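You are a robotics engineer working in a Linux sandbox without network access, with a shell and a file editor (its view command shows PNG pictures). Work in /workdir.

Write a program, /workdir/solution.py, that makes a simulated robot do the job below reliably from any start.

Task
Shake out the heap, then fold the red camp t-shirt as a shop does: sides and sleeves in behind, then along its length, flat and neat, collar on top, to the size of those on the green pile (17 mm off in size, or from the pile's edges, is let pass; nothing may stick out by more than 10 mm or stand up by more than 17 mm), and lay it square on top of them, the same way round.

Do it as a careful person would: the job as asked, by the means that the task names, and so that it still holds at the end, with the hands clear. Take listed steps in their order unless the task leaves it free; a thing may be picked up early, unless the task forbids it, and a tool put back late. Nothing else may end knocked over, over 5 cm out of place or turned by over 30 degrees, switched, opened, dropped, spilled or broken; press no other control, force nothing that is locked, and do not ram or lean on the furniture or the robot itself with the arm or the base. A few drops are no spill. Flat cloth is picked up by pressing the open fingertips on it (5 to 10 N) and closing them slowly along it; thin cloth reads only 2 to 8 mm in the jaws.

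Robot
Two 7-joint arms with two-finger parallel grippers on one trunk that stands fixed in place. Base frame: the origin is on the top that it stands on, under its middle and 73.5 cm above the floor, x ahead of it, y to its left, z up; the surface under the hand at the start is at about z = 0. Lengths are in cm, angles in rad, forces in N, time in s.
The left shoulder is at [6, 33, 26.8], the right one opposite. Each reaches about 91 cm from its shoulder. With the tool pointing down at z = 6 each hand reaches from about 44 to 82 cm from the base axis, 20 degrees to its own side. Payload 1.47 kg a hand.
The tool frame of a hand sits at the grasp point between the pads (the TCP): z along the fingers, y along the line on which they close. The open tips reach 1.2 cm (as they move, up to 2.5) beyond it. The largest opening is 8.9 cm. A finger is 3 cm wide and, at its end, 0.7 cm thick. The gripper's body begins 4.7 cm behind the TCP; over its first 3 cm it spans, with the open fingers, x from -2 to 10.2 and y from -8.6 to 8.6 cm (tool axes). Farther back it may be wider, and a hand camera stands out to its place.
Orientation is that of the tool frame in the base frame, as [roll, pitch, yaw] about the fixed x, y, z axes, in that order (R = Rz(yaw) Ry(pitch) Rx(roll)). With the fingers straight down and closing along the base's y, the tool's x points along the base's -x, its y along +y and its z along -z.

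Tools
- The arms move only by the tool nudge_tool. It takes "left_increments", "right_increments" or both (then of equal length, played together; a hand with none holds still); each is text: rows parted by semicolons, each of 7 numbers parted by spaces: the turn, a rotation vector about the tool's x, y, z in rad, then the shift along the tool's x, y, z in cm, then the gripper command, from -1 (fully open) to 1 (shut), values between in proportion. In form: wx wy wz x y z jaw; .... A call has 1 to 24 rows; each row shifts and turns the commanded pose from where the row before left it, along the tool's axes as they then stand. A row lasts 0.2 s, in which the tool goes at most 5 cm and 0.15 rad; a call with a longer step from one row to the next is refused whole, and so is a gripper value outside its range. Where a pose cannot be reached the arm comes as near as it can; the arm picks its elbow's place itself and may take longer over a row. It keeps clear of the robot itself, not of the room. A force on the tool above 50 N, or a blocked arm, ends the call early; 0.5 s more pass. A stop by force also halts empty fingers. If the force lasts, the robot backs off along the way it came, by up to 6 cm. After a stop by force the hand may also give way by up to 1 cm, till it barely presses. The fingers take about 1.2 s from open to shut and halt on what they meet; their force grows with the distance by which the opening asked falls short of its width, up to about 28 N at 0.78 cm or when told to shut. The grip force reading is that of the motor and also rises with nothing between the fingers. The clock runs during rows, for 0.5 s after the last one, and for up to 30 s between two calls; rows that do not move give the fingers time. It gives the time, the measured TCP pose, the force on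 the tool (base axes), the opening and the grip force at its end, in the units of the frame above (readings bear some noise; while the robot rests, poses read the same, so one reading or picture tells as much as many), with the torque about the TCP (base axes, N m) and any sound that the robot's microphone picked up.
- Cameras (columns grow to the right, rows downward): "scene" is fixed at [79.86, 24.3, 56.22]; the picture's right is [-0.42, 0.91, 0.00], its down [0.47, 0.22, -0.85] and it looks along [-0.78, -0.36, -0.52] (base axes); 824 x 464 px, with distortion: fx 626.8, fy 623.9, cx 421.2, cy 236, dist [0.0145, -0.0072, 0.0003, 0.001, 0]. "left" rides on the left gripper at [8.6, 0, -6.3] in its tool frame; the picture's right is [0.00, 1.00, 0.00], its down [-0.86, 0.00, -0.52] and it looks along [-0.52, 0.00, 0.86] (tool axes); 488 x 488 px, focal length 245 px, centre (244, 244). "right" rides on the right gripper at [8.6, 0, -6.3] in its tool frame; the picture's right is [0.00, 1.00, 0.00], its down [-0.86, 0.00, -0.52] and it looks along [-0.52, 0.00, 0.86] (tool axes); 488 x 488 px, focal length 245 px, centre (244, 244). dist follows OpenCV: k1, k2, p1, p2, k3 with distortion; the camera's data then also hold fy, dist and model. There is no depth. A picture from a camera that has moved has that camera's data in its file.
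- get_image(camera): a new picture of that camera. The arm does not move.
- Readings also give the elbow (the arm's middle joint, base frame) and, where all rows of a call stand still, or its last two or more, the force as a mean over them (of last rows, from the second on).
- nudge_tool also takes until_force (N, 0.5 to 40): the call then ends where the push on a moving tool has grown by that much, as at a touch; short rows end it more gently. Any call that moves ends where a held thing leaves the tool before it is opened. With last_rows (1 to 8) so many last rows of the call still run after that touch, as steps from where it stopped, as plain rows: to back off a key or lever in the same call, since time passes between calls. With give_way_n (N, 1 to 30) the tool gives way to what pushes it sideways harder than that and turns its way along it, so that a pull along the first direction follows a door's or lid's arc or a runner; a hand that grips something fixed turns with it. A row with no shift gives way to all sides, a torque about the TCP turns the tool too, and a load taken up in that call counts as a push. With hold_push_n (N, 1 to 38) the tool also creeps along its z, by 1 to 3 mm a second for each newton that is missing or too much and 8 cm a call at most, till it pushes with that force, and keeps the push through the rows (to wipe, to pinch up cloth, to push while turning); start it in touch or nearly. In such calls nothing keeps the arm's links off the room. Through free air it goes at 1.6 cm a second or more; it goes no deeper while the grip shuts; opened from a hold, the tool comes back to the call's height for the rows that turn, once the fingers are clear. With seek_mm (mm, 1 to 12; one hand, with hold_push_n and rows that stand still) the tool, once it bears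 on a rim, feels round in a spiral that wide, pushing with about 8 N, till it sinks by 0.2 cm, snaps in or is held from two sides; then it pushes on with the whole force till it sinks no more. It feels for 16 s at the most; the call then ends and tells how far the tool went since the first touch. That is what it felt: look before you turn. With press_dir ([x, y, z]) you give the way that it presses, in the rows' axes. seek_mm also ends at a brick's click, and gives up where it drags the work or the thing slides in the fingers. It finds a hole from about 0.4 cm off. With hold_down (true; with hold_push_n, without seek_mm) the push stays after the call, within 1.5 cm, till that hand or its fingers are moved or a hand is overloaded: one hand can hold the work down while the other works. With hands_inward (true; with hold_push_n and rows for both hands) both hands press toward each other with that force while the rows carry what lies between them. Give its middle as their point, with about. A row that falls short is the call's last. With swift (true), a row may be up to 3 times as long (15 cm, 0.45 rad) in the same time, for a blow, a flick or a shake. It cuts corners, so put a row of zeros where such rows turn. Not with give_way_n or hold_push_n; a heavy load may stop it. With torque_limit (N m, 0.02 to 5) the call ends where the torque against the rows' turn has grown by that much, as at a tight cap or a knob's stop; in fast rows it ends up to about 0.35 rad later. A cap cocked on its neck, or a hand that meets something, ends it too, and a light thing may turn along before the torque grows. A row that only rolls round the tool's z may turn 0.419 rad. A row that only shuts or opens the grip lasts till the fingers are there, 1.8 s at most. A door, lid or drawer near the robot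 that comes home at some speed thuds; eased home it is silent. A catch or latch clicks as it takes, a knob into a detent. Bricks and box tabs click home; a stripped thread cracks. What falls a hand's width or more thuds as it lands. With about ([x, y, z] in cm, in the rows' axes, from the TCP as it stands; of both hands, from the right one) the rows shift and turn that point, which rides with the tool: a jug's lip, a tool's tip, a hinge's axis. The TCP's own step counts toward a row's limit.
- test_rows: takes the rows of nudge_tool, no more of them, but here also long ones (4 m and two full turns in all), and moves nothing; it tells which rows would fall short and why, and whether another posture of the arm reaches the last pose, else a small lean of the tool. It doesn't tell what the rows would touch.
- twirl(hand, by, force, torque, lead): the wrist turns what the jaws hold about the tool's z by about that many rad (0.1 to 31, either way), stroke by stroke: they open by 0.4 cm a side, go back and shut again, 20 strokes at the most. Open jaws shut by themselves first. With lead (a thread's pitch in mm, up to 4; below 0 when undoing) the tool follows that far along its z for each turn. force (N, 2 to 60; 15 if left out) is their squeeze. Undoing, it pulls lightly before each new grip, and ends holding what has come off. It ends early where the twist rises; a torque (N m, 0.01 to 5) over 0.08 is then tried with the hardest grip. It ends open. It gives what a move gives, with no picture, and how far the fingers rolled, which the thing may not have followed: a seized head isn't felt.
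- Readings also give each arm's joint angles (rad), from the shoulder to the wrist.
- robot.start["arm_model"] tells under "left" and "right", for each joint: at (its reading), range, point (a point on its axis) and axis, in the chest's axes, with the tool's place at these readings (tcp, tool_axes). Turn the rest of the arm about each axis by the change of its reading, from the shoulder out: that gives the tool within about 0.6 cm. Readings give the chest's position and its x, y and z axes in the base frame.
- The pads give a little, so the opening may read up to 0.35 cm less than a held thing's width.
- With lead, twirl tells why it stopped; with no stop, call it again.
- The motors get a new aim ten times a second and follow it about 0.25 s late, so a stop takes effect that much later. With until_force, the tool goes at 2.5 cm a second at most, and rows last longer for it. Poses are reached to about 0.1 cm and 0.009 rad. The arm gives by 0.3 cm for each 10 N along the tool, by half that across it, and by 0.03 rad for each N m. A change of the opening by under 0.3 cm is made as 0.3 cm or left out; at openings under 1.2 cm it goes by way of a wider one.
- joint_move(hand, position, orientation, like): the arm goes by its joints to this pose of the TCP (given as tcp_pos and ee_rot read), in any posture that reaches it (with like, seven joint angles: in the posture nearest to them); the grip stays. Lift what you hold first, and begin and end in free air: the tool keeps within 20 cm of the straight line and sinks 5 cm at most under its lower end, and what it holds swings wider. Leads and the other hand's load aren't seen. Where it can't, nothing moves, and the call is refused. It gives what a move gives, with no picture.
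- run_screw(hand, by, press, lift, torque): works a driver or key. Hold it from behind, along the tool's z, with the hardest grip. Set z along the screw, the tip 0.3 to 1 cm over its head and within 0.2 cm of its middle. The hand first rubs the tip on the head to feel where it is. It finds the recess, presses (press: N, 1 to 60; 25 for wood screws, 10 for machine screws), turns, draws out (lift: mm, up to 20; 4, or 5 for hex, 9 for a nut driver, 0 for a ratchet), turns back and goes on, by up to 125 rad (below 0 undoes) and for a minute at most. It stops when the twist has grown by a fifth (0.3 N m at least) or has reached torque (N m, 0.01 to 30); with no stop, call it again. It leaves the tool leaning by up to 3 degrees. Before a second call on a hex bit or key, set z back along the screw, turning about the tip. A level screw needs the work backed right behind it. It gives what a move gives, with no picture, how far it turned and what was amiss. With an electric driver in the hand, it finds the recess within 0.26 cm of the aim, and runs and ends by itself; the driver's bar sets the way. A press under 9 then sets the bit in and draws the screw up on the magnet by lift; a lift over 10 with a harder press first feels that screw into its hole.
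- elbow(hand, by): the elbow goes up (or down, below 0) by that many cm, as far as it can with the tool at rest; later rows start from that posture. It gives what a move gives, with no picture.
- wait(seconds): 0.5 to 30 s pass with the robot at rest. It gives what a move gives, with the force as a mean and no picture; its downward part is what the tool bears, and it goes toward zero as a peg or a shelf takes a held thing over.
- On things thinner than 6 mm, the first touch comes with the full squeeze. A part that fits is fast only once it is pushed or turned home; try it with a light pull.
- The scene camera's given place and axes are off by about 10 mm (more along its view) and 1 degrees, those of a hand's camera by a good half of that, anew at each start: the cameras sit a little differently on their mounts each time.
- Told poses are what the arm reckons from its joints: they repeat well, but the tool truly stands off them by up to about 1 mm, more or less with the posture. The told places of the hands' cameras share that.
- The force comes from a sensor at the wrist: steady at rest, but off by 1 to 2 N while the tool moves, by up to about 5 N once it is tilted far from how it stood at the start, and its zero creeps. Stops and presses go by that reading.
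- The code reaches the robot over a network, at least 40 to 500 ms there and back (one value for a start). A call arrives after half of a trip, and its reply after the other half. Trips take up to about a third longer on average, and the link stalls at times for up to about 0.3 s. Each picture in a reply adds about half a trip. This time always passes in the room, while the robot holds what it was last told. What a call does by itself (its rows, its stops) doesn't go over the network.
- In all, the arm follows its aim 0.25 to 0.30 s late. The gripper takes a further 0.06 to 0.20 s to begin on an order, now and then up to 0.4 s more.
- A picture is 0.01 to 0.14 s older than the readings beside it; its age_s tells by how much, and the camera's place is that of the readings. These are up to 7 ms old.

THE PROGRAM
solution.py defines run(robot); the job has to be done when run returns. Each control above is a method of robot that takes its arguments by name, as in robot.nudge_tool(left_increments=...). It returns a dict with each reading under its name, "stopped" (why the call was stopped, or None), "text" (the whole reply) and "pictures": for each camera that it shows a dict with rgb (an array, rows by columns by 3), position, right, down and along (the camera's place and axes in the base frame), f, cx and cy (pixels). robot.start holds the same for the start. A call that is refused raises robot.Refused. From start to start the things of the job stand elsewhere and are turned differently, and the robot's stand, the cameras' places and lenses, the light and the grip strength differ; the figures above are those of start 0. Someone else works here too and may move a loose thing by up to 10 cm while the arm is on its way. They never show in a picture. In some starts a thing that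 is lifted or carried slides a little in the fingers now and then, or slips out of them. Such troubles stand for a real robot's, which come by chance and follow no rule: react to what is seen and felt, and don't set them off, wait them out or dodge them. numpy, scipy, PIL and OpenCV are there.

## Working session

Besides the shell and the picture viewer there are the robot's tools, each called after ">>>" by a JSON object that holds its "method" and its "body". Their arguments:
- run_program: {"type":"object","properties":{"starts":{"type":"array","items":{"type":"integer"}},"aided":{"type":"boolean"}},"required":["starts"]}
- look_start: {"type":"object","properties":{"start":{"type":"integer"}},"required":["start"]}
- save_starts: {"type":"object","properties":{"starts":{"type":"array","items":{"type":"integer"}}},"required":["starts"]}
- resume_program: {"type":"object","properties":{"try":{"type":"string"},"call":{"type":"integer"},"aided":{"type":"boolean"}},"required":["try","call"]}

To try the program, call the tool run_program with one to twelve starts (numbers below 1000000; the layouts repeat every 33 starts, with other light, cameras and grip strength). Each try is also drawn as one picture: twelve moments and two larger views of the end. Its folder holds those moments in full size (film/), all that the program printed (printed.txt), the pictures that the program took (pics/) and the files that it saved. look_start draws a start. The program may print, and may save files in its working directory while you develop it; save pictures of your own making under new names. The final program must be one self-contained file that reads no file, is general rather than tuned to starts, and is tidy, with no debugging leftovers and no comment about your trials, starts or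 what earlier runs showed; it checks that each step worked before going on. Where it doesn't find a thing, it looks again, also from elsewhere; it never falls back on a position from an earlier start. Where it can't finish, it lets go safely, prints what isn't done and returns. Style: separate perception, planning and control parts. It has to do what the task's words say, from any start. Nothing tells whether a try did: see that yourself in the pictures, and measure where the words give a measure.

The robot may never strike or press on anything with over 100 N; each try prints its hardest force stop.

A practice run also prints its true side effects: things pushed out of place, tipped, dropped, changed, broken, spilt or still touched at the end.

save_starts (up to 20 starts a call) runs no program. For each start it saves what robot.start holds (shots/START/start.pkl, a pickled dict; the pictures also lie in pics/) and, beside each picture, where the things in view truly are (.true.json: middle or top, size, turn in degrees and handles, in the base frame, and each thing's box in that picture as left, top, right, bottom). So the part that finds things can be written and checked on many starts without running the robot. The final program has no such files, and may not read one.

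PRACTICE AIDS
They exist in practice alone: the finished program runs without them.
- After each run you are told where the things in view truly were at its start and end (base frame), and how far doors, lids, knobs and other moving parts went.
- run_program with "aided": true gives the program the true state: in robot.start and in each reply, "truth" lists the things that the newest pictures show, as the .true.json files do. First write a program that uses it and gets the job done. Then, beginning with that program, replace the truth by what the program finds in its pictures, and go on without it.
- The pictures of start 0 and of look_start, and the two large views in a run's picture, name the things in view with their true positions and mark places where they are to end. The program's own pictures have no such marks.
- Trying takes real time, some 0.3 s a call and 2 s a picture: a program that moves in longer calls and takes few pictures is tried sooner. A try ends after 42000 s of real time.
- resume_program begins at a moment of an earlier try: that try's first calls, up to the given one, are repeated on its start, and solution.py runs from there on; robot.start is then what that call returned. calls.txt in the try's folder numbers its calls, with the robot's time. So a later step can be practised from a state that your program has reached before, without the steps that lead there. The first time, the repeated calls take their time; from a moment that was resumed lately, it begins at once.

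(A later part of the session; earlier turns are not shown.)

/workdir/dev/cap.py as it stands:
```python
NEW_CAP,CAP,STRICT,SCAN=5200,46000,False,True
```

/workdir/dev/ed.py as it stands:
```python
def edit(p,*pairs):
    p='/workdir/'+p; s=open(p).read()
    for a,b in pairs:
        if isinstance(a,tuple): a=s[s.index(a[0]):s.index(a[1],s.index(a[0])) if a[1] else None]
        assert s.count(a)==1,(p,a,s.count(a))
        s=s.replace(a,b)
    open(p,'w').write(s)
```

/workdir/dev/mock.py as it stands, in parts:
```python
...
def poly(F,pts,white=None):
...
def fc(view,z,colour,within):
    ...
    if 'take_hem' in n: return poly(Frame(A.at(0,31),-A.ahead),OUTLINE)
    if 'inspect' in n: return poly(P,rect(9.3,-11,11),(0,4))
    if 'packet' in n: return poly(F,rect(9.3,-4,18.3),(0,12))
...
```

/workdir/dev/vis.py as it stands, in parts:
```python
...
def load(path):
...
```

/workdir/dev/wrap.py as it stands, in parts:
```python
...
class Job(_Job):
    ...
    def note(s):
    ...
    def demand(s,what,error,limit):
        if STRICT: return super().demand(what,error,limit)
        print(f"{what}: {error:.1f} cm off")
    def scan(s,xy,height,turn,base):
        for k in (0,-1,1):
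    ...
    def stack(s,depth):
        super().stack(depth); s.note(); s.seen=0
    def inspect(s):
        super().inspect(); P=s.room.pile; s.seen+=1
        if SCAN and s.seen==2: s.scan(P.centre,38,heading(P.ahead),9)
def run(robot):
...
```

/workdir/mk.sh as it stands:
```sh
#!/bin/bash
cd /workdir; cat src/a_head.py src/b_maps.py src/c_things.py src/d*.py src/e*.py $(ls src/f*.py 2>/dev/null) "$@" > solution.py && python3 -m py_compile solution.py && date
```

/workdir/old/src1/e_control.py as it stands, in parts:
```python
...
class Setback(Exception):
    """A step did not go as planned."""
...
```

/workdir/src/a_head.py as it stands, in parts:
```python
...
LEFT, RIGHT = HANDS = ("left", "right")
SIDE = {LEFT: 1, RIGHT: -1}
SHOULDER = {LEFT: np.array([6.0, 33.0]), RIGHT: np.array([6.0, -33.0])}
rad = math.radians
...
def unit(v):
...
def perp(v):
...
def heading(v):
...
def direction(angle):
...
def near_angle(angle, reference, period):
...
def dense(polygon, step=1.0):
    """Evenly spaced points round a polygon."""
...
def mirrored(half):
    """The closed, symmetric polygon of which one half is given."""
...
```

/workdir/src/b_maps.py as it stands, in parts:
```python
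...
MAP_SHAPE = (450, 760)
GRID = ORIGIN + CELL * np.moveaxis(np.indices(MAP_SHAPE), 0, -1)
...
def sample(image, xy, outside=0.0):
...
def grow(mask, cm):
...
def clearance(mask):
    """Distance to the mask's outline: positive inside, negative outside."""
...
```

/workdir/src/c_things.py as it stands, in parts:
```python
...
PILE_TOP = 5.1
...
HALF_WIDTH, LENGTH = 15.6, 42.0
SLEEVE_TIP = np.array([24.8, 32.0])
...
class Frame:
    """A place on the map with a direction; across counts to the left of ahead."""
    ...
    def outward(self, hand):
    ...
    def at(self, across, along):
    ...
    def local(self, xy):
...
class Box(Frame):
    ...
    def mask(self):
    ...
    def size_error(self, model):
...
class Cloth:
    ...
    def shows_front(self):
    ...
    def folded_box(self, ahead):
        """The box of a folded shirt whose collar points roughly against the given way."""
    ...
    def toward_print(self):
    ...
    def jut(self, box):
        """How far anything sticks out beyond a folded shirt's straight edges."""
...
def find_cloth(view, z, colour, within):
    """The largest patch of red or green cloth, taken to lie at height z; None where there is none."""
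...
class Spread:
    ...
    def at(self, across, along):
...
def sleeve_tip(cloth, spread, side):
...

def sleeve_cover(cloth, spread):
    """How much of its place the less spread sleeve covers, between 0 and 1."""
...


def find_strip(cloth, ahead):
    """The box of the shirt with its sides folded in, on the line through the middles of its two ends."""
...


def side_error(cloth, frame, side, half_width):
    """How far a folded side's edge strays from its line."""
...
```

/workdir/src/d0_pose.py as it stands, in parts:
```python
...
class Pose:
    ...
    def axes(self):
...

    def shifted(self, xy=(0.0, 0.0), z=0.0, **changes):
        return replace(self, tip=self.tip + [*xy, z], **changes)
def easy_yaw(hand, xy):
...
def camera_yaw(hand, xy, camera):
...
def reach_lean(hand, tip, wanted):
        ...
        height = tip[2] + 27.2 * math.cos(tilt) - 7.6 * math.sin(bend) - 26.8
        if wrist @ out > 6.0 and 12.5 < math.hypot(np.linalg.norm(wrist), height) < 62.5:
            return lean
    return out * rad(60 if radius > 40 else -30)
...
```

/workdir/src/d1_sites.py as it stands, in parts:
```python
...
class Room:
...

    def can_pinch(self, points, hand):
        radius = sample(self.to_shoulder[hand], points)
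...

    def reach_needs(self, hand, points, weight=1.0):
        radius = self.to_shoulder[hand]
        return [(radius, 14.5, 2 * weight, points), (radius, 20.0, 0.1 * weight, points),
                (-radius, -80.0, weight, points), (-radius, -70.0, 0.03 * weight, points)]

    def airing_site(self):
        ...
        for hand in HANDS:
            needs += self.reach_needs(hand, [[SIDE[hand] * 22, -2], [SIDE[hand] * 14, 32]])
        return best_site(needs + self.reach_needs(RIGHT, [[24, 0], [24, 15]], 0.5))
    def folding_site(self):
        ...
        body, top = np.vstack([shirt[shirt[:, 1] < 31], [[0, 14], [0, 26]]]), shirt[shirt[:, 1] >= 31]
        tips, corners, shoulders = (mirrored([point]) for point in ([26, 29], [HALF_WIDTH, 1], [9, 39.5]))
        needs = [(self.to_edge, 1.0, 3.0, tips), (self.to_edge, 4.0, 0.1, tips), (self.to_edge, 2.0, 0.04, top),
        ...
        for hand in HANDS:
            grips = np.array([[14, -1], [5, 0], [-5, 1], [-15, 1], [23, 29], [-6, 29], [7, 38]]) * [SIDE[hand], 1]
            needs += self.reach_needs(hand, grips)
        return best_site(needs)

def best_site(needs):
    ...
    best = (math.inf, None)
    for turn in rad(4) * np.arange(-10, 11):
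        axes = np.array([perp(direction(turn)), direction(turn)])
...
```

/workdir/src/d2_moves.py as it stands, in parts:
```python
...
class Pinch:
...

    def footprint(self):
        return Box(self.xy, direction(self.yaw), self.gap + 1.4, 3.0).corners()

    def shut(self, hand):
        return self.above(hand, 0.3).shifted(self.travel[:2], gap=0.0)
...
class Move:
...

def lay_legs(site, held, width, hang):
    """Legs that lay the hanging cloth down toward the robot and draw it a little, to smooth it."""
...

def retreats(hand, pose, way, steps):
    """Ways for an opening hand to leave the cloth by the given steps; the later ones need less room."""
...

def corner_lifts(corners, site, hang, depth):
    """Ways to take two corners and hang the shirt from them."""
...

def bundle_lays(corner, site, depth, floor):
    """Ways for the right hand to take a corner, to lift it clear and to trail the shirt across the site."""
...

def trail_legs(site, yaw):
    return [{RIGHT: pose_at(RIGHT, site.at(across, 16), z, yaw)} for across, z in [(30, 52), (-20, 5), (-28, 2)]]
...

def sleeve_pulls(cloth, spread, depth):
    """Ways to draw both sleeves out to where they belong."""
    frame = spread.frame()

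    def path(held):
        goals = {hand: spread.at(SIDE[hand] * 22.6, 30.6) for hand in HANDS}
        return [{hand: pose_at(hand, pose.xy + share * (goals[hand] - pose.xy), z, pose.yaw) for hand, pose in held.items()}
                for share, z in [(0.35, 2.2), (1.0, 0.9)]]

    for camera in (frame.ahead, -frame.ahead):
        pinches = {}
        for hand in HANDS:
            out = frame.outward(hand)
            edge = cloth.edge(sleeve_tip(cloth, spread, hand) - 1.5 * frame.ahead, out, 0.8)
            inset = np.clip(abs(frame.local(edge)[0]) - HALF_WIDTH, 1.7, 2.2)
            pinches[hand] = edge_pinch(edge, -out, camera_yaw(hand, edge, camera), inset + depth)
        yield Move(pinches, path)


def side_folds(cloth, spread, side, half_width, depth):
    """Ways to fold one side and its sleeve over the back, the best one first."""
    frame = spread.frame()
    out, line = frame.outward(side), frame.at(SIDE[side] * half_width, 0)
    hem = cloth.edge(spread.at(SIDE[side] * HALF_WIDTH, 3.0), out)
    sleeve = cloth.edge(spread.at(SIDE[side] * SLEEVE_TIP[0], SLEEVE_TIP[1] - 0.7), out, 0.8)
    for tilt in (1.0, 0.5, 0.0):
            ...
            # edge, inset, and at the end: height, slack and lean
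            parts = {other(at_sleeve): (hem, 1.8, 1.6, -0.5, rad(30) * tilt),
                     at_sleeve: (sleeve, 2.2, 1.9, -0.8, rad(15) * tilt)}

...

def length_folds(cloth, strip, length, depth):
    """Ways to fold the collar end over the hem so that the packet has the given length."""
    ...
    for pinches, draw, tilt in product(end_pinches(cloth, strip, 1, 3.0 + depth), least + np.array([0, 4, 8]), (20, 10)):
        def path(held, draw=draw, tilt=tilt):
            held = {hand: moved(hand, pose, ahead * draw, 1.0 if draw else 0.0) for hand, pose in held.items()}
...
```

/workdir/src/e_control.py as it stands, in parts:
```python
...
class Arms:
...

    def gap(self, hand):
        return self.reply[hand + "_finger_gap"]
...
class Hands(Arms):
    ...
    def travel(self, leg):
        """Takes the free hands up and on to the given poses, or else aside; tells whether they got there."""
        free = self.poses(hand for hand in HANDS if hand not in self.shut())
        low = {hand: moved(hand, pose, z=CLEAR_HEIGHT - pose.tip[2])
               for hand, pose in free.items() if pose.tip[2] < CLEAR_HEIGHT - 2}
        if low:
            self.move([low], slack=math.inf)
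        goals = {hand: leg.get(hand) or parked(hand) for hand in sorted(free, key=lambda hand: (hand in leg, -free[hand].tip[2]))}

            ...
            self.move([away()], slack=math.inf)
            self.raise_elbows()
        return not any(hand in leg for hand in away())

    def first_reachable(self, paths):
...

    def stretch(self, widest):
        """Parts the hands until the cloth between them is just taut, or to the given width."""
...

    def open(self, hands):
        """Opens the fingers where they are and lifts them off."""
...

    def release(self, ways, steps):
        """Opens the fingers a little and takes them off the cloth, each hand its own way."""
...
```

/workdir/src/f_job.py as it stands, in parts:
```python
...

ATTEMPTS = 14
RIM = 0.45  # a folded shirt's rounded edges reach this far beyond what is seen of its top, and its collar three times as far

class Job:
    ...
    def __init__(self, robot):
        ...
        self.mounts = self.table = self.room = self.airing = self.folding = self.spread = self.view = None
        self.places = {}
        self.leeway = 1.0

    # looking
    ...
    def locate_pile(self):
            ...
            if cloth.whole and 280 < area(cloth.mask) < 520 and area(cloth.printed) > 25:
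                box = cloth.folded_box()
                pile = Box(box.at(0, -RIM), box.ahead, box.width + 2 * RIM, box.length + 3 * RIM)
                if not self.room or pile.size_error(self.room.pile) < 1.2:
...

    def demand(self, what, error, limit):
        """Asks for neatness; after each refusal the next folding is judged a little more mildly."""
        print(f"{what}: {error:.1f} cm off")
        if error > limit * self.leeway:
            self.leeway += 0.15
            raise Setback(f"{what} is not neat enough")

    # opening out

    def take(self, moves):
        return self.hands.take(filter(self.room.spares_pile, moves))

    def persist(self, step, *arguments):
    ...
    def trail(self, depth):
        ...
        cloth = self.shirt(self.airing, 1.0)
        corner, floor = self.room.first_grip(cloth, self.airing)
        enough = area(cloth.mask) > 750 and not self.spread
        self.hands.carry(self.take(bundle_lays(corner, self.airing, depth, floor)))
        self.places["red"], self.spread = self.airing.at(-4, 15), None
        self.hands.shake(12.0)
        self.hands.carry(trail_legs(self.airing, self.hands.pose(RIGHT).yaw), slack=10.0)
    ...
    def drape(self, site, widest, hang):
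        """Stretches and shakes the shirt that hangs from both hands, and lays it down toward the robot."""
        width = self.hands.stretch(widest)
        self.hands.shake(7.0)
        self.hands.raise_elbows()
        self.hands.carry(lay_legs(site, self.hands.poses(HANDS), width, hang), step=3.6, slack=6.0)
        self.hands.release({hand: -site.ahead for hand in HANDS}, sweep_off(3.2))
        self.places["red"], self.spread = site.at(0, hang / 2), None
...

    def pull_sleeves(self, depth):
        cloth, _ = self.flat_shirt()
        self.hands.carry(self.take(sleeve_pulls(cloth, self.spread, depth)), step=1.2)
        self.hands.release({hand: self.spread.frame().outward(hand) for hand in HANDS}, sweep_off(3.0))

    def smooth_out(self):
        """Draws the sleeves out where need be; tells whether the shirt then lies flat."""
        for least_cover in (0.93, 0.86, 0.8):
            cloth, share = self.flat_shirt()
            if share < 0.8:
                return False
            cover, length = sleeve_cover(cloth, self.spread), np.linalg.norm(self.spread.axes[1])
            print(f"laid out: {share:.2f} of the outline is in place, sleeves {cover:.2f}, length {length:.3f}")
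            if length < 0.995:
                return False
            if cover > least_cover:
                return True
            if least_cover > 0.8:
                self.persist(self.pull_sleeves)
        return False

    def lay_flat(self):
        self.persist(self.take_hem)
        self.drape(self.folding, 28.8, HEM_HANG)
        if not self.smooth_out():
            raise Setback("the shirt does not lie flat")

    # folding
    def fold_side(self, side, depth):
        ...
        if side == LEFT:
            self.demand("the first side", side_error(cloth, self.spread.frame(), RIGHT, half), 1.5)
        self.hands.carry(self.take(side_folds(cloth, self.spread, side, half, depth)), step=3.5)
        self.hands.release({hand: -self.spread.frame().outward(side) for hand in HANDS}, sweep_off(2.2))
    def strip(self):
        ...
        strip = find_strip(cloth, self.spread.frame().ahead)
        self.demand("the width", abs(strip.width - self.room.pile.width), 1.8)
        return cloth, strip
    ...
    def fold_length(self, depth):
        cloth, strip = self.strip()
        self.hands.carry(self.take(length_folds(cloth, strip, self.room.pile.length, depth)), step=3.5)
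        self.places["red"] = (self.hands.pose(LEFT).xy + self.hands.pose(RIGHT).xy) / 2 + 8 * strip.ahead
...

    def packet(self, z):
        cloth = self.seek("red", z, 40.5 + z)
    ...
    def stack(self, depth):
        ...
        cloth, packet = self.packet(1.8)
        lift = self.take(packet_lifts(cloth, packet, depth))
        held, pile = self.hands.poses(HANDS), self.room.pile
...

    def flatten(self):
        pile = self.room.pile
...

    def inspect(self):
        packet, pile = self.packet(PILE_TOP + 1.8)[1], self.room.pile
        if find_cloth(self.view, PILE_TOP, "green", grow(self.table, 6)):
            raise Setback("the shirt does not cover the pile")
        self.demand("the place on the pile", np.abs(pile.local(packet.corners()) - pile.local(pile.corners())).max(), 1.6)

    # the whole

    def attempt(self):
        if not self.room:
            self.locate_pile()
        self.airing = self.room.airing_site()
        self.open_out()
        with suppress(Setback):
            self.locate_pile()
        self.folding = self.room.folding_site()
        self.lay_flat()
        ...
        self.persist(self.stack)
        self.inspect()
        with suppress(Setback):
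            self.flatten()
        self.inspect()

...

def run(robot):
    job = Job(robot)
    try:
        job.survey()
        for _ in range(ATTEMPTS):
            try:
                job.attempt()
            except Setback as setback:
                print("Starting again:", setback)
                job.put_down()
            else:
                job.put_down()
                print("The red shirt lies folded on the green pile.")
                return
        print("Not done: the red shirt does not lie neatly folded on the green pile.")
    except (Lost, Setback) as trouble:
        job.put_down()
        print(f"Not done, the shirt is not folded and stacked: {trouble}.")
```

```bash
cd /workdir && python3 - <<'E'
import sys; sys.path.insert(0,'dev')
from ed import edit
edit('src/c_things.py',
(('def sleeve_cover(','def find_strip'),'''def sleeve_cover(cloth, spread, table):
    """How much of its place on the table the less spread sleeve covers, between 0 and 1."""
    corners = np.array([[HALF_WIDTH, 26.5], [19.0, 25.2], SLEEVE_TIP - [0.6, 0.2], [HALF_WIDTH, 36.2]])
    inside = np.vstack([dense(corners.mean(0) + (corners - corners.mean(0)) * share, 0.5) for share in (1.0, 0.8, 0.6)])
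    return min(sample(cloth.mask | ~table, spread.hem + inside * [side, 1] @ spread.axes).mean() for side in (1, -1))


'''),
(('def side_error(',None),'''def half_widths(cloth, frame, side):
    """How far a folded side lies from the shirt's middle, from the hem to the shoulder."""
    return np.array([abs(frame.local(cloth.edge(frame.at(0, along), frame.outward(side)))[0]) for along in range(2, 35, 2)])


'''))
edit('src/d0_pose.py',
("""        if wrist @ out > 6.0 and 12.5 < math.hypot(np.linalg.norm(wrist), height) < 62.5:
""","""        nearest = 12.5 + 4.0 * np.clip(bend / rad(8), 0, 1)
        if wrist @ out > 6.0 and nearest < math.hypot(np.linalg.norm(wrist), height) < 62.5:
"""),
("""    def shifted(self, xy""","""    def footprint(self):
        return Box(self.xy, direction(self.yaw), self.gap + 1.4, 3.0).corners()

    def shifted(self, xy"""))
edit('src/d1_sites.py',
(('    def can_pinch(','    def reach_needs'),'''    def admits(self, legs):
        """Whether the hands stay off the robot's post, and the fingers off the pile's sides."""
        return all(np.linalg.norm(pose.xy) > 11 and (pose.tip[2] > PILE_TOP or sample(self.to_pile, pose.footprint()).min() > 0.5)
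                   for leg in legs for pose in leg.values())

    def can_pinch(self, points, hand, margin):
        return ((sample(self.to_edge, points) > 0) & (sample(self.to_pile, points) > 1.5 + margin)
                & (sample(self.to_robot, points) > 7 + margin) & (sample(self.to_shoulder[hand], points) < 80 - margin))

    def first_grips(self, cloth, site, hand):
        """The leftmost tips that a hand can pinch, then the cloth's middle; each with the height under it."""
        for margin in (0.0, 3.0, 7.0):
            corner = cloth.corner(lambda points: 0.5 * site.local(points)[:, 0] - 100 * ~self.can_pinch(points, hand, margin))
            if self.can_pinch(corner[0][None], hand, margin)[0]:
                yield corner, 0.0
        middle = GRID.reshape(-1, 2)[np.argmax(np.minimum(clearance(cloth.mask), self.to_edge))]
        yield (middle, np.zeros(2)), PILE_TOP * float(sample(self.to_pile, middle[None])[0] < 3)

'''),
("""        return [(radius, 14.5, 2 * weight, points), (radius, 20.0, 0.1 * weight, points),
""","""        return [(self.to_robot, 8.5, 2 * weight, points), (radius, 20.0, 0.1 * weight, points),
"""),
("[[SIDE[hand] * 22, -2], [SIDE[hand] * 14, 32]]","[[SIDE[hand] * 23, -1], [SIDE[hand] * 14, 32]]"))
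edit('src/d2_moves.py',
("""    def footprint(self):
        return Box(self.xy, direction(self.yaw), self.gap + 1.4, 3.0).corners()

""",""),
("""def lay_legs(site""",'''def parted(held, width):
    """The two hands at least this far apart."""
    span = held[LEFT].xy - held[RIGHT].xy
    spare = max(width - np.linalg.norm(span), 0.0) / 2
    return {hand: moved(hand, pose, SIDE[hand] * spare * unit(span)) for hand, pose in held.items()}


def lay_legs(site'''),
(('def retreats(','def corner_lifts'),'''def retreats(hand, pose, way, steps, room):
    """Ways for an opening hand to leave the cloth by the given steps; the last one goes straight up."""
    *sweeps, upward = ([{hand: moved(hand, pose, share * out * way, up, gap=2.0)} for out, up in steps]
                       for share in (1.0, 0.6, 0.3, 0.0))
    return [*filter(room.admits, sweeps), upward]


'''),
(('def bundle_lays(','def trail_legs'),'''def bundle_lifts(cloth, site, room, depth):
    """Ways for one hand, the right one if it can, to take a tip and to lift the shirt clear over the site."""
    for hand in (RIGHT, LEFT):
        for (corner, floor), turn in product(room.first_grips(cloth, site, hand), (0.0, 0.8, -0.8)):
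            easy = (easy_yaw(hand, corner[0]) + easy_yaw(hand, site.at(0, 14))) / 2

            def path(held, hand=hand, easy=easy):
                yaw = near_angle(heading(perp(site.ahead)), (held[hand].yaw + 2 * easy) / 3, math.pi)
                return [{hand: moved(hand, held[hand], z=14)}, {hand: pose_at(hand, site.at(8, 15), 56, yaw)}]

            yaw = near_angle(heading(corner[1]) + turn, easy, math.pi)
            yield Move({hand: corner_pinch(hand, corner, yaw, depth, floor)}, path)


'''),
(('def sleeve_pulls(','def side_folds'),'''def sleeve_pulls(cloth, spread, depth):
    """Ways to draw both sleeves out to where they belong, by their tips or else farther down their cuffs."""
    frame = spread.frame()
    for down, camera in product((0.0, 3.0, 6.0), (frame.ahead, -frame.ahead)):
        def path(held, down=down):
            goals = {}
            for hand, pose in held.items():
                goal = spread.at(SIDE[hand] * (22.6 - 0.75 * down), 30.6 - down)
                goal += frame.ahead * max((pose.xy - goal) @ frame.ahead - 1.0, 0.0)
                goals[hand] = pose_at(hand, goal, 1.0, pose.yaw)
            return [{hand: moved(hand, pose, z=1.5) for hand, pose in held.items()}, goals]

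        pinches = {}
        for hand in HANDS:
            out = frame.outward(hand)
            edge = cloth.edge(sleeve_tip(cloth, spread, hand) - (1.5 + down) * frame.ahead, out, 0.8)
            inset = np.clip(abs(frame.local(edge)[0]) - HALF_WIDTH, 1.7, 2.2)
            pinches[hand] = edge_pinch(edge, -out, camera_yaw(hand, edge, camera), inset + depth)
        yield Move(pinches, path)


'''),
("    hem = cloth.edge(spread.at(SIDE[side] * HALF_WIDTH, 3.0), out)\n",
 "    off_post = np.clip(16.0 - np.linalg.norm(spread.hem), 3.0, 7.0)\n    hem = cloth.edge(spread.at(SIDE[side] * HALF_WIDTH, off_post), out)\n"),
("(hem, 1.8, 1.6, -0.5, rad(30) * tilt)","(hem, 1.8, 1.6, 0.9, rad(30) * tilt)"),
("(sleeve, 2.2, 1.9, -0.8, rad(15) * tilt)","(sleeve, 2.2, 1.9, 0.5, rad(15) * tilt)"),
(('def length_folds(','        def path(held, draw'),'''def draws_ahead(strip, room):
    """How far to draw the strip ahead so that its packet lies on the table and clear of the shoulders, best first."""
    hem = strip.at(0, -strip.length / 2)

    def cramp(draw):
        sides = np.array([hem + draw * strip.ahead + 9.5 * strip.outward(hand) for hand in HANDS])
        near = 30.0 - min(np.linalg.norm(side - SHOULDER[hand]) for hand, side in zip(HANDS, sides))
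        over = 1.0 - sample(room.to_edge, sides + 18 * strip.ahead).min()
        return max(near, 0) + 3 * max(over, 0) + 3 * max(22 - sides[:, 0].mean(), 0) + 0.2 * draw

    return sorted([0, *range(3, 26, 2)], key=cramp)[:6]


def length_folds(cloth, strip, room, depth):
    """Ways to fold the collar end over the hem so that the packet is as long as the pile."""
    ahead, overshoot = strip.ahead, 2 * room.pile.length - strip.length + 3.6
    for pinches, draw, tilt in product(end_pinches(cloth, strip, 1, 3.0 + depth), draws_ahead(strip, room), (20, 10)):
'''))
edit('src/e_control.py',
("""    def gap(self, hand):""","""    def time(self):
        return self.reply["t"]

    def gap(self, hand):"""),
("""        free = self.poses(hand for hand in HANDS if hand not in self.shut())
""","""        self.raise_elbows()
        free = self.poses(hand for hand in HANDS if hand not in self.shut())
"""),
("""            self.move([low], slack=math.inf)
""","""            with suppress(Setback):
                self.move([low], slack=math.inf)
"""),
(('    def stretch(self','    def open(self'),'''    def stretch(self, goals, force):
        """Parts the hands toward their goals, but only until the cloth between them is just taut."""
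        across, slack_forces = unit(self.pose(LEFT).xy - self.pose(RIGHT).xy), self.force(RIGHT) - self.force(LEFT)
        for _ in range(5):
            pull = (self.force(RIGHT) - self.force(LEFT) - slack_forces)[:2] @ across / 2
            if pull > 0.8 or self.carry([goals], step=0.4, until_force=force):
                return

'''),
(('    def release(self',None),'''    def release(self, options):
        """Opens the fingers a little and takes them off the cloth, each hand by the first of its ways that it reaches."""
        ways = [next(filter(self.can_reach, each[:-1]), each[-1]) for each in options]
        first, *rest = ({hand: pose for part in parts for hand, pose in part.items()} for parts in zip(*ways))
        self.move([{"rows": 3, **first}, *rest], step=1.6, slack=math.inf)
'''))
edit('src/f_job.py',
("ATTEMPTS = 14\n","ATTEMPTS = 25\nPATIENCE, TIME_LIMIT = 2000.0, 2600.0  # s; until then a flaw means folding anew, and a new attempt may begin\n"),
("        self.places = {}\n        self.leeway = 1.0\n","        self.places, self.flaws = {}, {}\n"),
("box = cloth.folded_box()\n","box = cloth.folded_box(cloth.toward_print())\n"),
(('    def demand(','    # opening out'),'''    def demand(self, what, error, limit):
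        """Asks for neatness. Once time is short a flaw is only noted, so that the shirt still ends folded."""
        if error > limit:
            self.flaws[what] = f"{what} is {error:.1f} cm off"
            if self.hands.time() < PATIENCE:
                raise Setback(self.flaws[what])

'''),
("""        return self.hands.take(filter(self.room.spares_pile, moves))
""","""        return self.hands.take(move for move in moves if self.room.admits(move.preview()))

    def release(self, ways, steps):
        self.hands.release([retreats(hand, self.hands.pose(hand), way, steps, self.room) for hand, way in ways.items()])
"""),
("""        corner, floor = self.room.first_grip(cloth, self.airing)
""",""),
("""        self.hands.carry(self.take(bundle_lays(corner, self.airing, depth, floor)))
        self.places["red"], self.spread = self.airing.at(-4, 15), None
""","""        self.hands.carry(self.take(bundle_lifts(cloth, self.airing, self.room, depth)))
        self.places["red"], self.spread = self.airing.at(-4, 15), None
        if LEFT in self.hands.shut():
            raise Setback("the shirt had to be fetched with the left hand")
"""),
("""        width = self.hands.stretch(widest)
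        self.hands.shake(7.0)
""","""        self.hands.stretch(parted(self.hands.poses(HANDS), widest), 1.8)
        width = self.hands.width()
        self.hands.shake(7.0)
"""),
(('    def pull_sleeves(','    def lay_flat'),'''    def pull_sleeves(self, depth):
        cloth, _ = self.flat_shirt()
        lift, goals = self.take(sleeve_pulls(cloth, self.spread, depth))
        self.hands.carry([lift])
        self.hands.stretch(goals, 1.1)
        self.release({hand: self.spread.frame().outward(hand) for hand in HANDS}, sweep_off(3.0))

    def smooth_out(self):
        """Draws the sleeves out, twice at the most; a tip that stays tucked under is hidden by the folds."""
        for least_cover in (0.93, 0.86, 0.55):
            cloth, share = self.flat_shirt()
            if share < 0.8 or np.linalg.norm(self.spread.axes[1]) < 0.965:
                raise Setback("the shirt does not lie flat")
            if sleeve_cover(cloth, self.spread, self.table) > least_cover:
                return
            if least_cover > 0.8:
                self.persist(self.pull_sleeves)
        raise Setback("a sleeve does not lie flat")

'''),
("""        if not self.smooth_out():
            raise Setback("the shirt does not lie flat")
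""","        self.smooth_out()\n"),
("""            self.demand("the first side", side_error(cloth, self.spread.frame(), RIGHT, half), 1.5)
""","""            errors = half_widths(cloth, self.spread.frame(), RIGHT) - half
            self.demand("the first side", np.abs(errors).max(), 1.6)
            half -= np.clip(np.median(errors), -0.8, 0.8)
"""),
("abs(strip.width - self.room.pile.width), 1.8)","abs(strip.width - self.room.pile.width), 1.7)"),
("length_folds(cloth, strip, self.room.pile.length, depth)","length_folds(cloth, strip, self.room, depth)"),
(('    def packet(self','        lift = self.take(packet'),'''    def packet(self, z, ahead):
        cloth = self.seek("red", z, 40.5 + z)
        if not cloth.shows_front():
            raise Setback("the shirt's front is not on top")
        packet = cloth.folded_box(ahead)
        self.demand("an edge", cloth.jut(packet), 1.0)
        return cloth, packet

    def stack(self, depth):
        self.locate_pile()
        cloth, packet = self.packet(1.8, self.spread.frame().ahead)
        self.demand("the size", replace(packet, length=packet.length - 0.5).size_error(self.room.pile), 1.8)
'''),
(('    def inspect(self','    # the whole'),'''    def inspect(self):
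        """Checks the stacked shirt against where the pile was, and against what is still to be seen of it."""
        self.flaws, pile = {}, self.room.pile
        cloth, packet = self.packet(PILE_TOP + 1.8, pile.ahead)
        self.demand("the size", packet.size_error(pile), 1.5)
        self.demand("the place", np.abs(pile.local(packet.corners()) - pile.local(pile.corners())).max(), 1.6)
        green = find_cloth(self.view, PILE_TOP, "green", grow(self.table, 6))
        if green:
            self.demand("the pile's edge", -np.percentile(clearance(packet.mask())[green.mask], 1), 1.7)

'''),
("""        self.inspect()
        with suppress(Setback):
            self.flatten()
""","""        self.check_landing()
        with suppress(Setback):
            self.flatten()
"""),
("""    def flatten(self):""","""    def check_landing(self):
        if np.linalg.norm(self.seek("red", PILE_TOP + 1.8, PILE_TOP + 42.3).middle() - self.room.pile.centre) > 3.0:
            raise Setback("the shirt has not come to lie on the pile")

    def flatten(self):"""),
(('def run(robot)',None),'''def run(robot):
    job = Job(robot)
    try:
        job.survey()
        for _ in range(ATTEMPTS):
            try:
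                job.attempt()
                break
            except Setback as setback:
                if job.hands.time() > TIME_LIMIT:
                    raise
                print("Starting again:", setback)
                job.put_down()
        else:
            raise Setback("no attempt came to its end")
        flaws = ", ".join(job.flaws.values())
        print(f"Not done neatly: {flaws}." if flaws else "The red shirt lies folded on the green pile.")
    except (Lost, Setback) as trouble:
        print(f"Not done, the shirt is not folded and stacked: {trouble}.")
    finally:
        job.put_down()
'''))
s=open('src/f_job.py').read().replace("self.hands.release({","self.release({"); open('src/f_job.py','w').write(s)
edit('dev/wrap.py',
("""        if STRICT: return super().demand(what,error,limit)
        print(f"{what}: {error:.1f} cm off")
""","""        print(f"{what}: {error:.1f} cm off")
        if STRICT: return super().demand(what,error,limit)
    def flat_shirt(s,*a):
        c,share=super().flat_shirt(*a)
        if s.spread and _sys._getframe(1).f_code.co_name=="smooth_out": print(f"laid out: {share:.2f} sleeves {sleeve_cover(c,s.spread,s.table):.2f}, length {np.linalg.norm(s.spread.axes[1]):.3f}")
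        return c,share
"""),
("super().stack(depth); s.note(); s.seen=0","super().stack(depth); s.note()"),
("super().inspect(); P=s.room.pile; s.seen+=1\n        if SCAN and s.seen==2:","super().inspect(); P=s.room.pile\n        if SCAN:"))
edit('dev/mock.py',("if 'inspect' in n: return poly(P","if 'inspect' in n or 'check_landing' in n: return poly(P"))
E
./mk.sh dev/spy.py dev/wrap.py dev/cap.py; cd /tmp/m; for n in 8 31 4 25 14 18 12 30; do echo == $n; python3 /workdir/dev/mock.py $n; grep '##' log.txt | cut -c4-200 | tr '\n' '|'; echo; done; cd /workdir; python3 dev/sites.py 4 12 18 25 31 30 20 2 21 14 15 1
```

```text
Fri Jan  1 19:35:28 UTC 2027
== 8
laid out: 1.00 sleeves 0.84, length 1.004|laid out: 1.00 sleeves 1.00, length 1.004|the first side: 0.4 cm off|the width: 1.0 cm off|the width: 1.0 cm off|an edge: 0.0 cm off|the size: 1.3 cm off|an edge: 0.1 cm off|the size: 0.9 cm off|the place: 0.9 cm off|The red shirt lies folded on the green pile.|
== 31
laid out: 1.00 sleeves 0.82, length 1.004|laid out: 1.00 sleeves 1.00, length 1.003|the first side: 0.3 cm off|the width: 0.4 cm off|the width: 0.4 cm off|an edge: 0.1 cm off|the size: 1.3 cm off|an edge: 0.1 cm off|the size: 1.1 cm off|the place: 1.0 cm off|The red shirt lies folded on the green pile.|
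== 4
laid out: 1.00 sleeves 0.82, length 1.000|laid out: 1.00 sleeves 1.00, length 1.001|the first side: 0.2 cm off|the width: 0.4 cm off|the width: 0.4 cm off|an edge: 0.1 cm off|the size: 1.2 cm off|an edge: 0.1 cm off|the size: 1.1 cm off|the place: 1.0 cm off|The red shirt lies folded on the green pile.|
== 25
laid out: 1.00 sleeves 0.84, length 1.001|laid out: 1.00 sleeves 1.00, length 1.003|the first side: 0.1 cm off|the width: 0.8 cm off|the width: 0.8 cm off|an edge: 0.0 cm off|the size: 1.2 cm off|an edge: 0.1 cm off|the size: 0.7 cm off|the place: 0.8 cm off|The red shirt lies folded on the green pile.|
== 14
laid out: 1.00 sleeves 0.84, length 1.003|laid out: 1.00 sleeves 1.00, length 1.004|the first side: 0.2 cm off|the width: 0.8 cm off|the width: 0.8 cm off|an edge: 0.0 cm off|the size: 1.3 cm off|an edge: 0.1 cm off|the size: 1.1 cm off|the place: 1.0 cm off|The red shirt lies folded on the green pile.|
== 18
laid out: 1.00 sleeves 0.83, length 1.004|laid out: 1.00 sleeves 1.00, length 1.005|the first side: 0.2 cm off|Starting again: the arms do not reach|laid out: 1.00 sleeves 1.00, length 1.004|the first side: 0.2 cm off|Starting again: the arms do not reach|Not done, the shirt is not folded and stacked: no attempt came to its end.|
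== 12
laid out: 1.00 sleeves 0.82, length 1.001|laid out: 1.00 sleeves 1.00, length 1.002|the first side: 0.2 cm off|the width: 0.2 cm off|the width: 0.2 cm off|an edge: 0.1 cm off|the size: 1.0 cm off|an edge: 0.1 cm off|the size: 0.9 cm off|the place: 1.0 cm off|The red shirt lies folded on the green pile.|
== 30
laid out: 1.00 sleeves 0.83, length 1.004|laid out: 1.00 sleeves 1.00, length 1.004|the first side: 0.2 cm off|the width: 0.3 cm off|the width: 0.3 cm off|an edge: 0.1 cm off|the size: 1.2 cm off|an edge: 0.1 cm off|the size: 1.1 cm off|the place: 1.0 cm off|The red shirt lies folded on the green pile.|
4 [13.  6.] -28 [21.  7.] -36 0.4
12 [ 15. -32.] 0 [ 20. -24.] 4 0.4
18 [ 14. -29.] 0 [12. -4.] -8 0.4
25 [ 15. -29.] 0 [ 21. -11.] 0 0.4
31 [14. -7.] 24 [12. -5.] -36 0.4
30 [ 17. -27.] 0 [15. -2.] -16 0.5
20 [ 17. -27.] 0 [16. -2.] -8 0.5
2 [ 17. -21.] 8 [14.  0.] 0 0.5
21 [ 16. -28.] 0 [14. -2.] -16 0.5
14 [ 23. -23.] 0 [ 26. -12.] 0 0.5
15 [ 27. -31.] 4 [ 25. -22.] 12 0.5
1 [26. -4.] 0 [21. -2.] 0 0.5
```

View /workdir/dev/m.png

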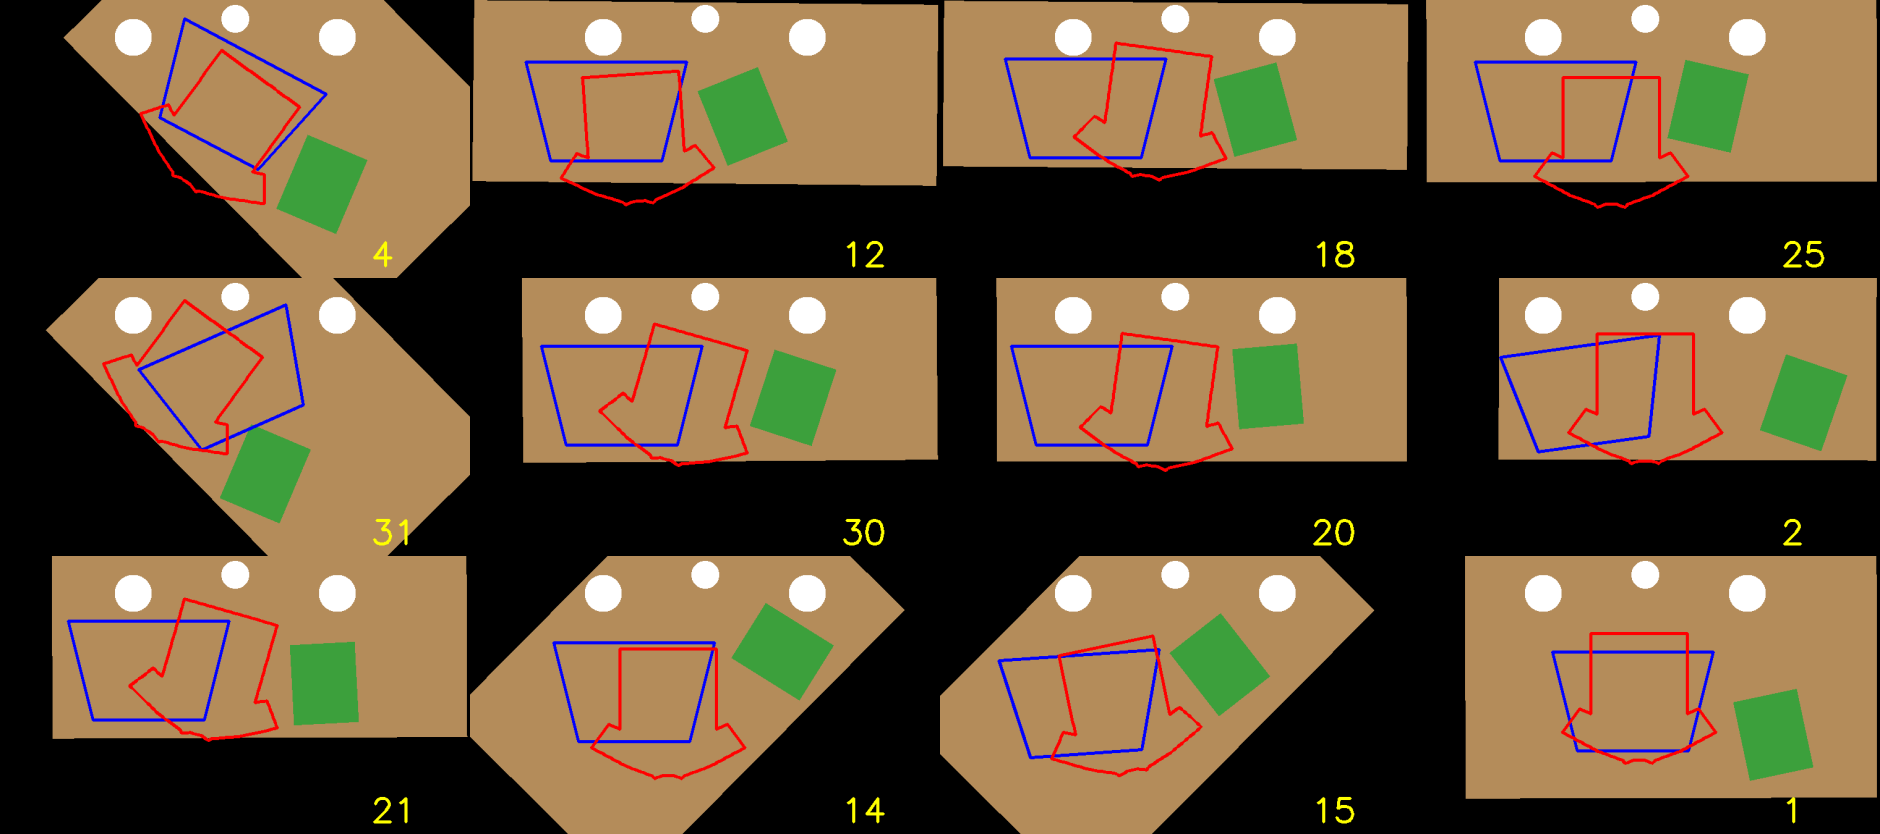

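```bash
cd /workdir && python3 - <<'E'
import sys; sys.path.insert(0,'dev')
from ed import edit
edit('src/d1_sites.py',
("tips, corners, shoulders = (mirrored([point]) for point in ([26, 29], [HALF_WIDTH, 1], [9, 39.5]))",
 "tips, shoulders, corners = mirrored([[26, 29]]), mirrored([[9, 39.5]]), mirrored([[HALF_WIDTH, 1], [HALF_WIDTH, 5]])"),
("""            grips = np.array([[14, -1], [5, 0], [-5, 1], [-15, 1], [23, 29], [-6, 29], [7, 38]]) * [SIDE[hand], 1]
            needs += self.reach_needs(hand, grips)
""","""            grips = np.array([[14, -1], [0, 5], [-15, 3], [23, 29], [-6, 29], [7, 38]]) * [SIDE[hand], 1]
            needs += self.reach_needs(hand, grips) + [(self.to_shoulder[hand], 21.0, 0.3, [[SIDE[hand] * 15, 3]])]
"""),
("np.arange(-10, 11)","np.arange(-12, 13)"))
E
python3 dev/sites.py $(seq 0 32) | awk '{$NF=""; printf "%s| ", $0}'; python3 dev/sites.py 4 12 18 25 31 30 20 2 >/dev/null
```

```text
0 [ 22. -22.] 0 [18. -1.] 0 | 1 [26. -4.] 0 [21. -2.] 0 | 2 [ 17. -21.] 8 [14. 0.] 0 | 3 [ 23. -22.] 0 [ 25. -12.] 0 | 4 [13. 6.] -28 [10. 1.] -20 | 5 [ 25. -19.] 0 [21. -2.] 0 | 6 [26. -4.] 0 [21. -2.] 0 | 7 [27. -8.] 0 [24. -5.] 0 | 8 [26. -4.] 0 [21. -2.] 0 | 9 [ 27. -14.] 0 [26. -9.] 0 | 10 [ 27. -15.] 0 [ 24. -21.] 8 | 11 [26. -4.] 0 [23. -4.] 0 | 12 [ 15. -32.] 0 [ 18. -30.] 8 | 13 [ 23. -22.] 0 [21. -5.] 0 | 14 [ 23. -23.] 0 [ 26. -12.] 0 | 15 [ 27. -31.] 4 [ 25. -22.] 8 | 16 [ 27. -15.] 0 [ 26. -13.] 0 | 17 [ 27. -12.] 0 [ 26. -13.] 0 | 18 [ 14. -29.] 0 [18. -7.] 0 | 19 [27. -8.] 0 [ 27. -10.] 0 | 20 [ 17. -27.] 0 [17. -2.] -4 | 21 [ 16. -28.] 0 [18. -2.] -8 | Traceback (most recent call last):
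  File "/workdir/dev/sites.py", line 6, in <module>
    l=L[n]; T=np.unpackbits(l['table']).reshape(MAP_SHAPE)>0; B=Box(l["pile"][0],-l["pile"][1],*l["pile"][2:]); t=time.time(); R=Room(T,B); a,f=R.airing_site(),R.folding_site()
      ~^^^
KeyError: 22
```

View /workdir/dev/m.png

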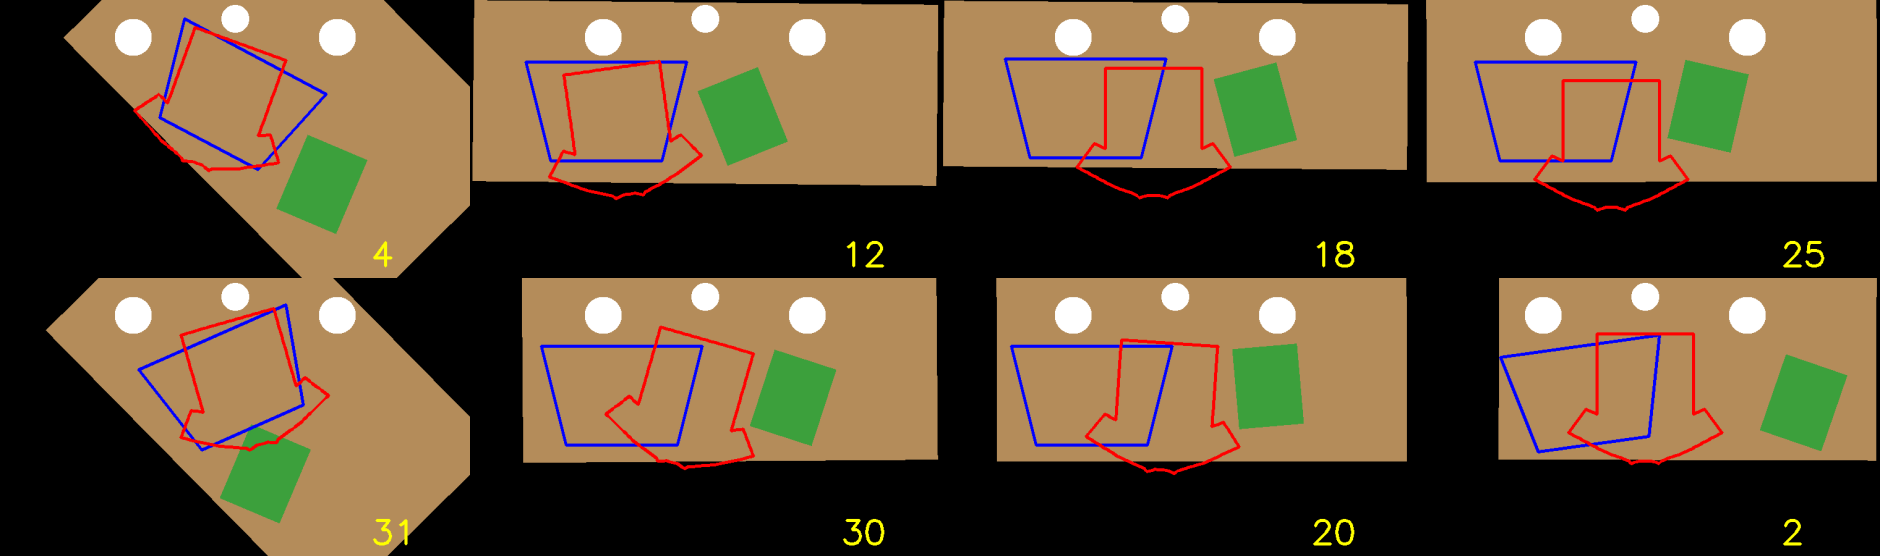

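```bash
cd /workdir && cat > dev/cost.py <<'E'
import sys; sys.path.insert(0,'/workdir/dev')
from sh import *
exec("".join(open(f'/workdir/src/{n}.py').read() for n in ('d0_pose','d1_sites')))
L=pickle.load(open('/workdir/dev/layouts.pkl','rb')); l=L[int(sys.argv[1])]
T=np.unpackbits(l['table']).reshape(MAP_SHAPE)>0; R=Room(T,Box(l["pile"][0],-l["pile"][1],*l["pile"][2:])); bs=best_site; best_site=lambda n:n
needs=R.folding_site() if sys.argv[2]=='f' else R.airing_site()
def nm(f):
    for k,v in dict(edge=R.to_edge,pile=R.to_pile,robot=R.to_robot,L=R.to_shoulder[LEFT],R=R.to_shoulder[RIGHT]).items():
        if f is v: return k
        if f[0,0]==-v[0,0]: return '-'+k
b=bs(needs)
for x,y,t in [(*b.centre,np.degrees(heading(b.ahead)))]+[tuple(map(float,a.split(','))) for a in sys.argv[3:]]:
    F=Frame(np.array([x,y]),direction(rad(t))); out=[]; tot=15*rad(t)**2
    for f,least,w,p in needs:
        v=sample(f,np.array([F.at(*q) for q in p])); c=w*max(least-v.min(),0)**2; tot+=c
        if c>0.7: out.append(f"{nm(f)}>{least} {np.round(p[np.argmin(v)]).tolist()}={v.min():.1f}:{c:.0f}")
    print(x,y,round(t),f"{tot:.0f}",*out,sep=' | ')
E
python3 dev/cost.py 31 f 20,-1,-44 19,-2,-40 17,0,-44 9,-4,-8; python3 dev/cost.py 4 f 21,7,-36 20,5,-40;  python3 dev/cost.py 12 f 20,-24,4; python3 dev/cost.py 18 f 9,-3,-16 15,-5,-8; python3 dev/cost.py 31 a 20,0,-44 17,2,-40;python3 dev/cost.py 4 a 22,8,-40 14,-4,28
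```

```text
10.0 | -2.0 | 16 | 13 | pile>2.0 [-9.0, 40.0]=0.8:2 | pile>1.0 [0.0, 39.0]=-4.3:6 | robot>14.0 [5.0, -2.0]=2.6:3 | robot>8.5 [14, -1]=7.8:1
20.0 | -1.0 | -44 | 18 | edge>2.0 [-5.0, 40.0]=-3.0:1 | pile>1.5 [26.0, 29.0]=0.0:4 | pile>5.0 [26.0, 29.0]=0.0:2
19.0 | -2.0 | -40 | 28 | edge>2.0 [-5.0, 40.0]=-3.2:1 | pile>1.5 [26.0, 29.0]=-1.1:13 | pile>5.0 [26.0, 29.0]=-1.1:4 | R>21.0 [-15, 3]=18.5:2
17.0 | 0.0 | -44 | 22 | pile>1.5 [26.0, 29.0]=0.3:3 | pile>5.0 [26.0, 29.0]=0.3:2 | robot>14.0 [-13.0, -2.0]=5.8:1 | robot>8.5 [-14, -1]=6.9:5 | R>20.0 [-23, 29]=16.3:1
9.0 | -4.0 | -8 | 22 | pile>5.0 [23.0, 31.0]=2.1:1 | pile>1.0 [15.0, 35.0]=-2.7:3 | robot>14.0 [2.0, -2.0]=3.0:2 | R>20.0 [-14, -1]=15.3:2 | R>21.0 [-15, 3]=14.3:14
10.0 | 1.0 | -20 | 11 | edge>1.0 [-26.0, 29.0]=0.1:2 | edge>4.0 [-26.0, 29.0]=0.1:1 | robot>14.0 [-4.0, -2.0]=2.6:3 | R>21.0 [-15, 3]=19.0:1
21.0 | 7.0 | -36 | 11 | edge>4.0 [-26.0, 29.0]=1.1:1 | edge>2.0 [-5.0, 40.0]=-5.7:2 | robot>14.0 [-16.0, -2.0]=6.6:1
20.0 | 5.0 | -40 | 17 | edge>2.0 [-5.0, 40.0]=-6.4:3 | robot>14.0 [-16.0, -2.0]=5.7:1 | robot>8.5 [-14, -1]=6.9:5
18.0 | -30.0 | 8 | 8 | edge>2.0 [-5.0, 40.0]=-4.7:2 | robot>14.0 [-1.0, -2.0]=4.3:2 | -L>-70.0 [-15, 3]=-79.3:3 | R>20.0 [-14, -1]=17.0:1
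20.0 | -24.0 | 4 | 10 | edge>2.0 [-5.0, 40.0]=-6.7:3 | robot>14.0 [-7.0, -2.0]=6.6:1 | R>20.0 [-14, -1]=14.9:3 | R>21.0 [-15, 3]=18.9:1
18.0 | -7.0 | 0 | 11 | edge>4.0 [-26.0, 29.0]=1.1:1 | edge>2.0 [5.0, 40.0]=-9.3:5 | pile>5.0 [26.0, 29.0]=2.3:1 | R>20.0 [-14, -1]=16.3:1 | R>21.0 [-15, 3]=18.6:2
9.0 | -3.0 | -16 | 30 | pile>4.5 [16.0, 5.0]=2.4:13 | robot>14.0 [-1.0, -2.0]=3.1:2 | R>20.0 [-14, -1]=16.9:1 | R>21.0 [-15, 3]=14.9:11
15.0 | -5.0 | -8 | 25 | edge>4.0 [26.0, 29.0]=1.2:1 | edge>2.0 [5.0, 40.0]=-6.5:3 | pile>4.5 [16.0, 1.0]=2.6:11 | robot>14.0 [-16.0, -2.0]=7.7:1 | R>20.0 [-14, -1]=15.5:2 | R>21.0 [-15, 3]=16.1:7
14.0 | -7.0 | 24 | 4 | R>20.0 [-23, -1]=17.1:1
20.0 | 0.0 | -44 | 33 | pile>1.0 [22.0, 13.0]=-2.8:7 | pile>6.0 [22.0, 13.0]=-2.8:2 | pile>3.0 [24, 15]=-3.9:14
17.0 | 2.0 | -40 | 15 | pile>1.0 [21.0, 20.0]=-1.4:3 | pile>6.0 [21.0, 20.0]=-1.4:1 | pile>3.0 [24, 15]=-0.2:3
13.0 | 6.0 | -28 | 4
22.0 | 8.0 | -40 | 23 | edge>2.0 [-17, 33]=-0.5:3 | pile>1.0 [25.0, 3.0]=-1.5:3 | pile>6.0 [25.0, 3.0]=-1.5:1 | robot>8.5 [-23, -1]=6.6:8
14.0 | -4.0 | 28 | 6 | robot>8.5 [24, 15]=7.3:1
```

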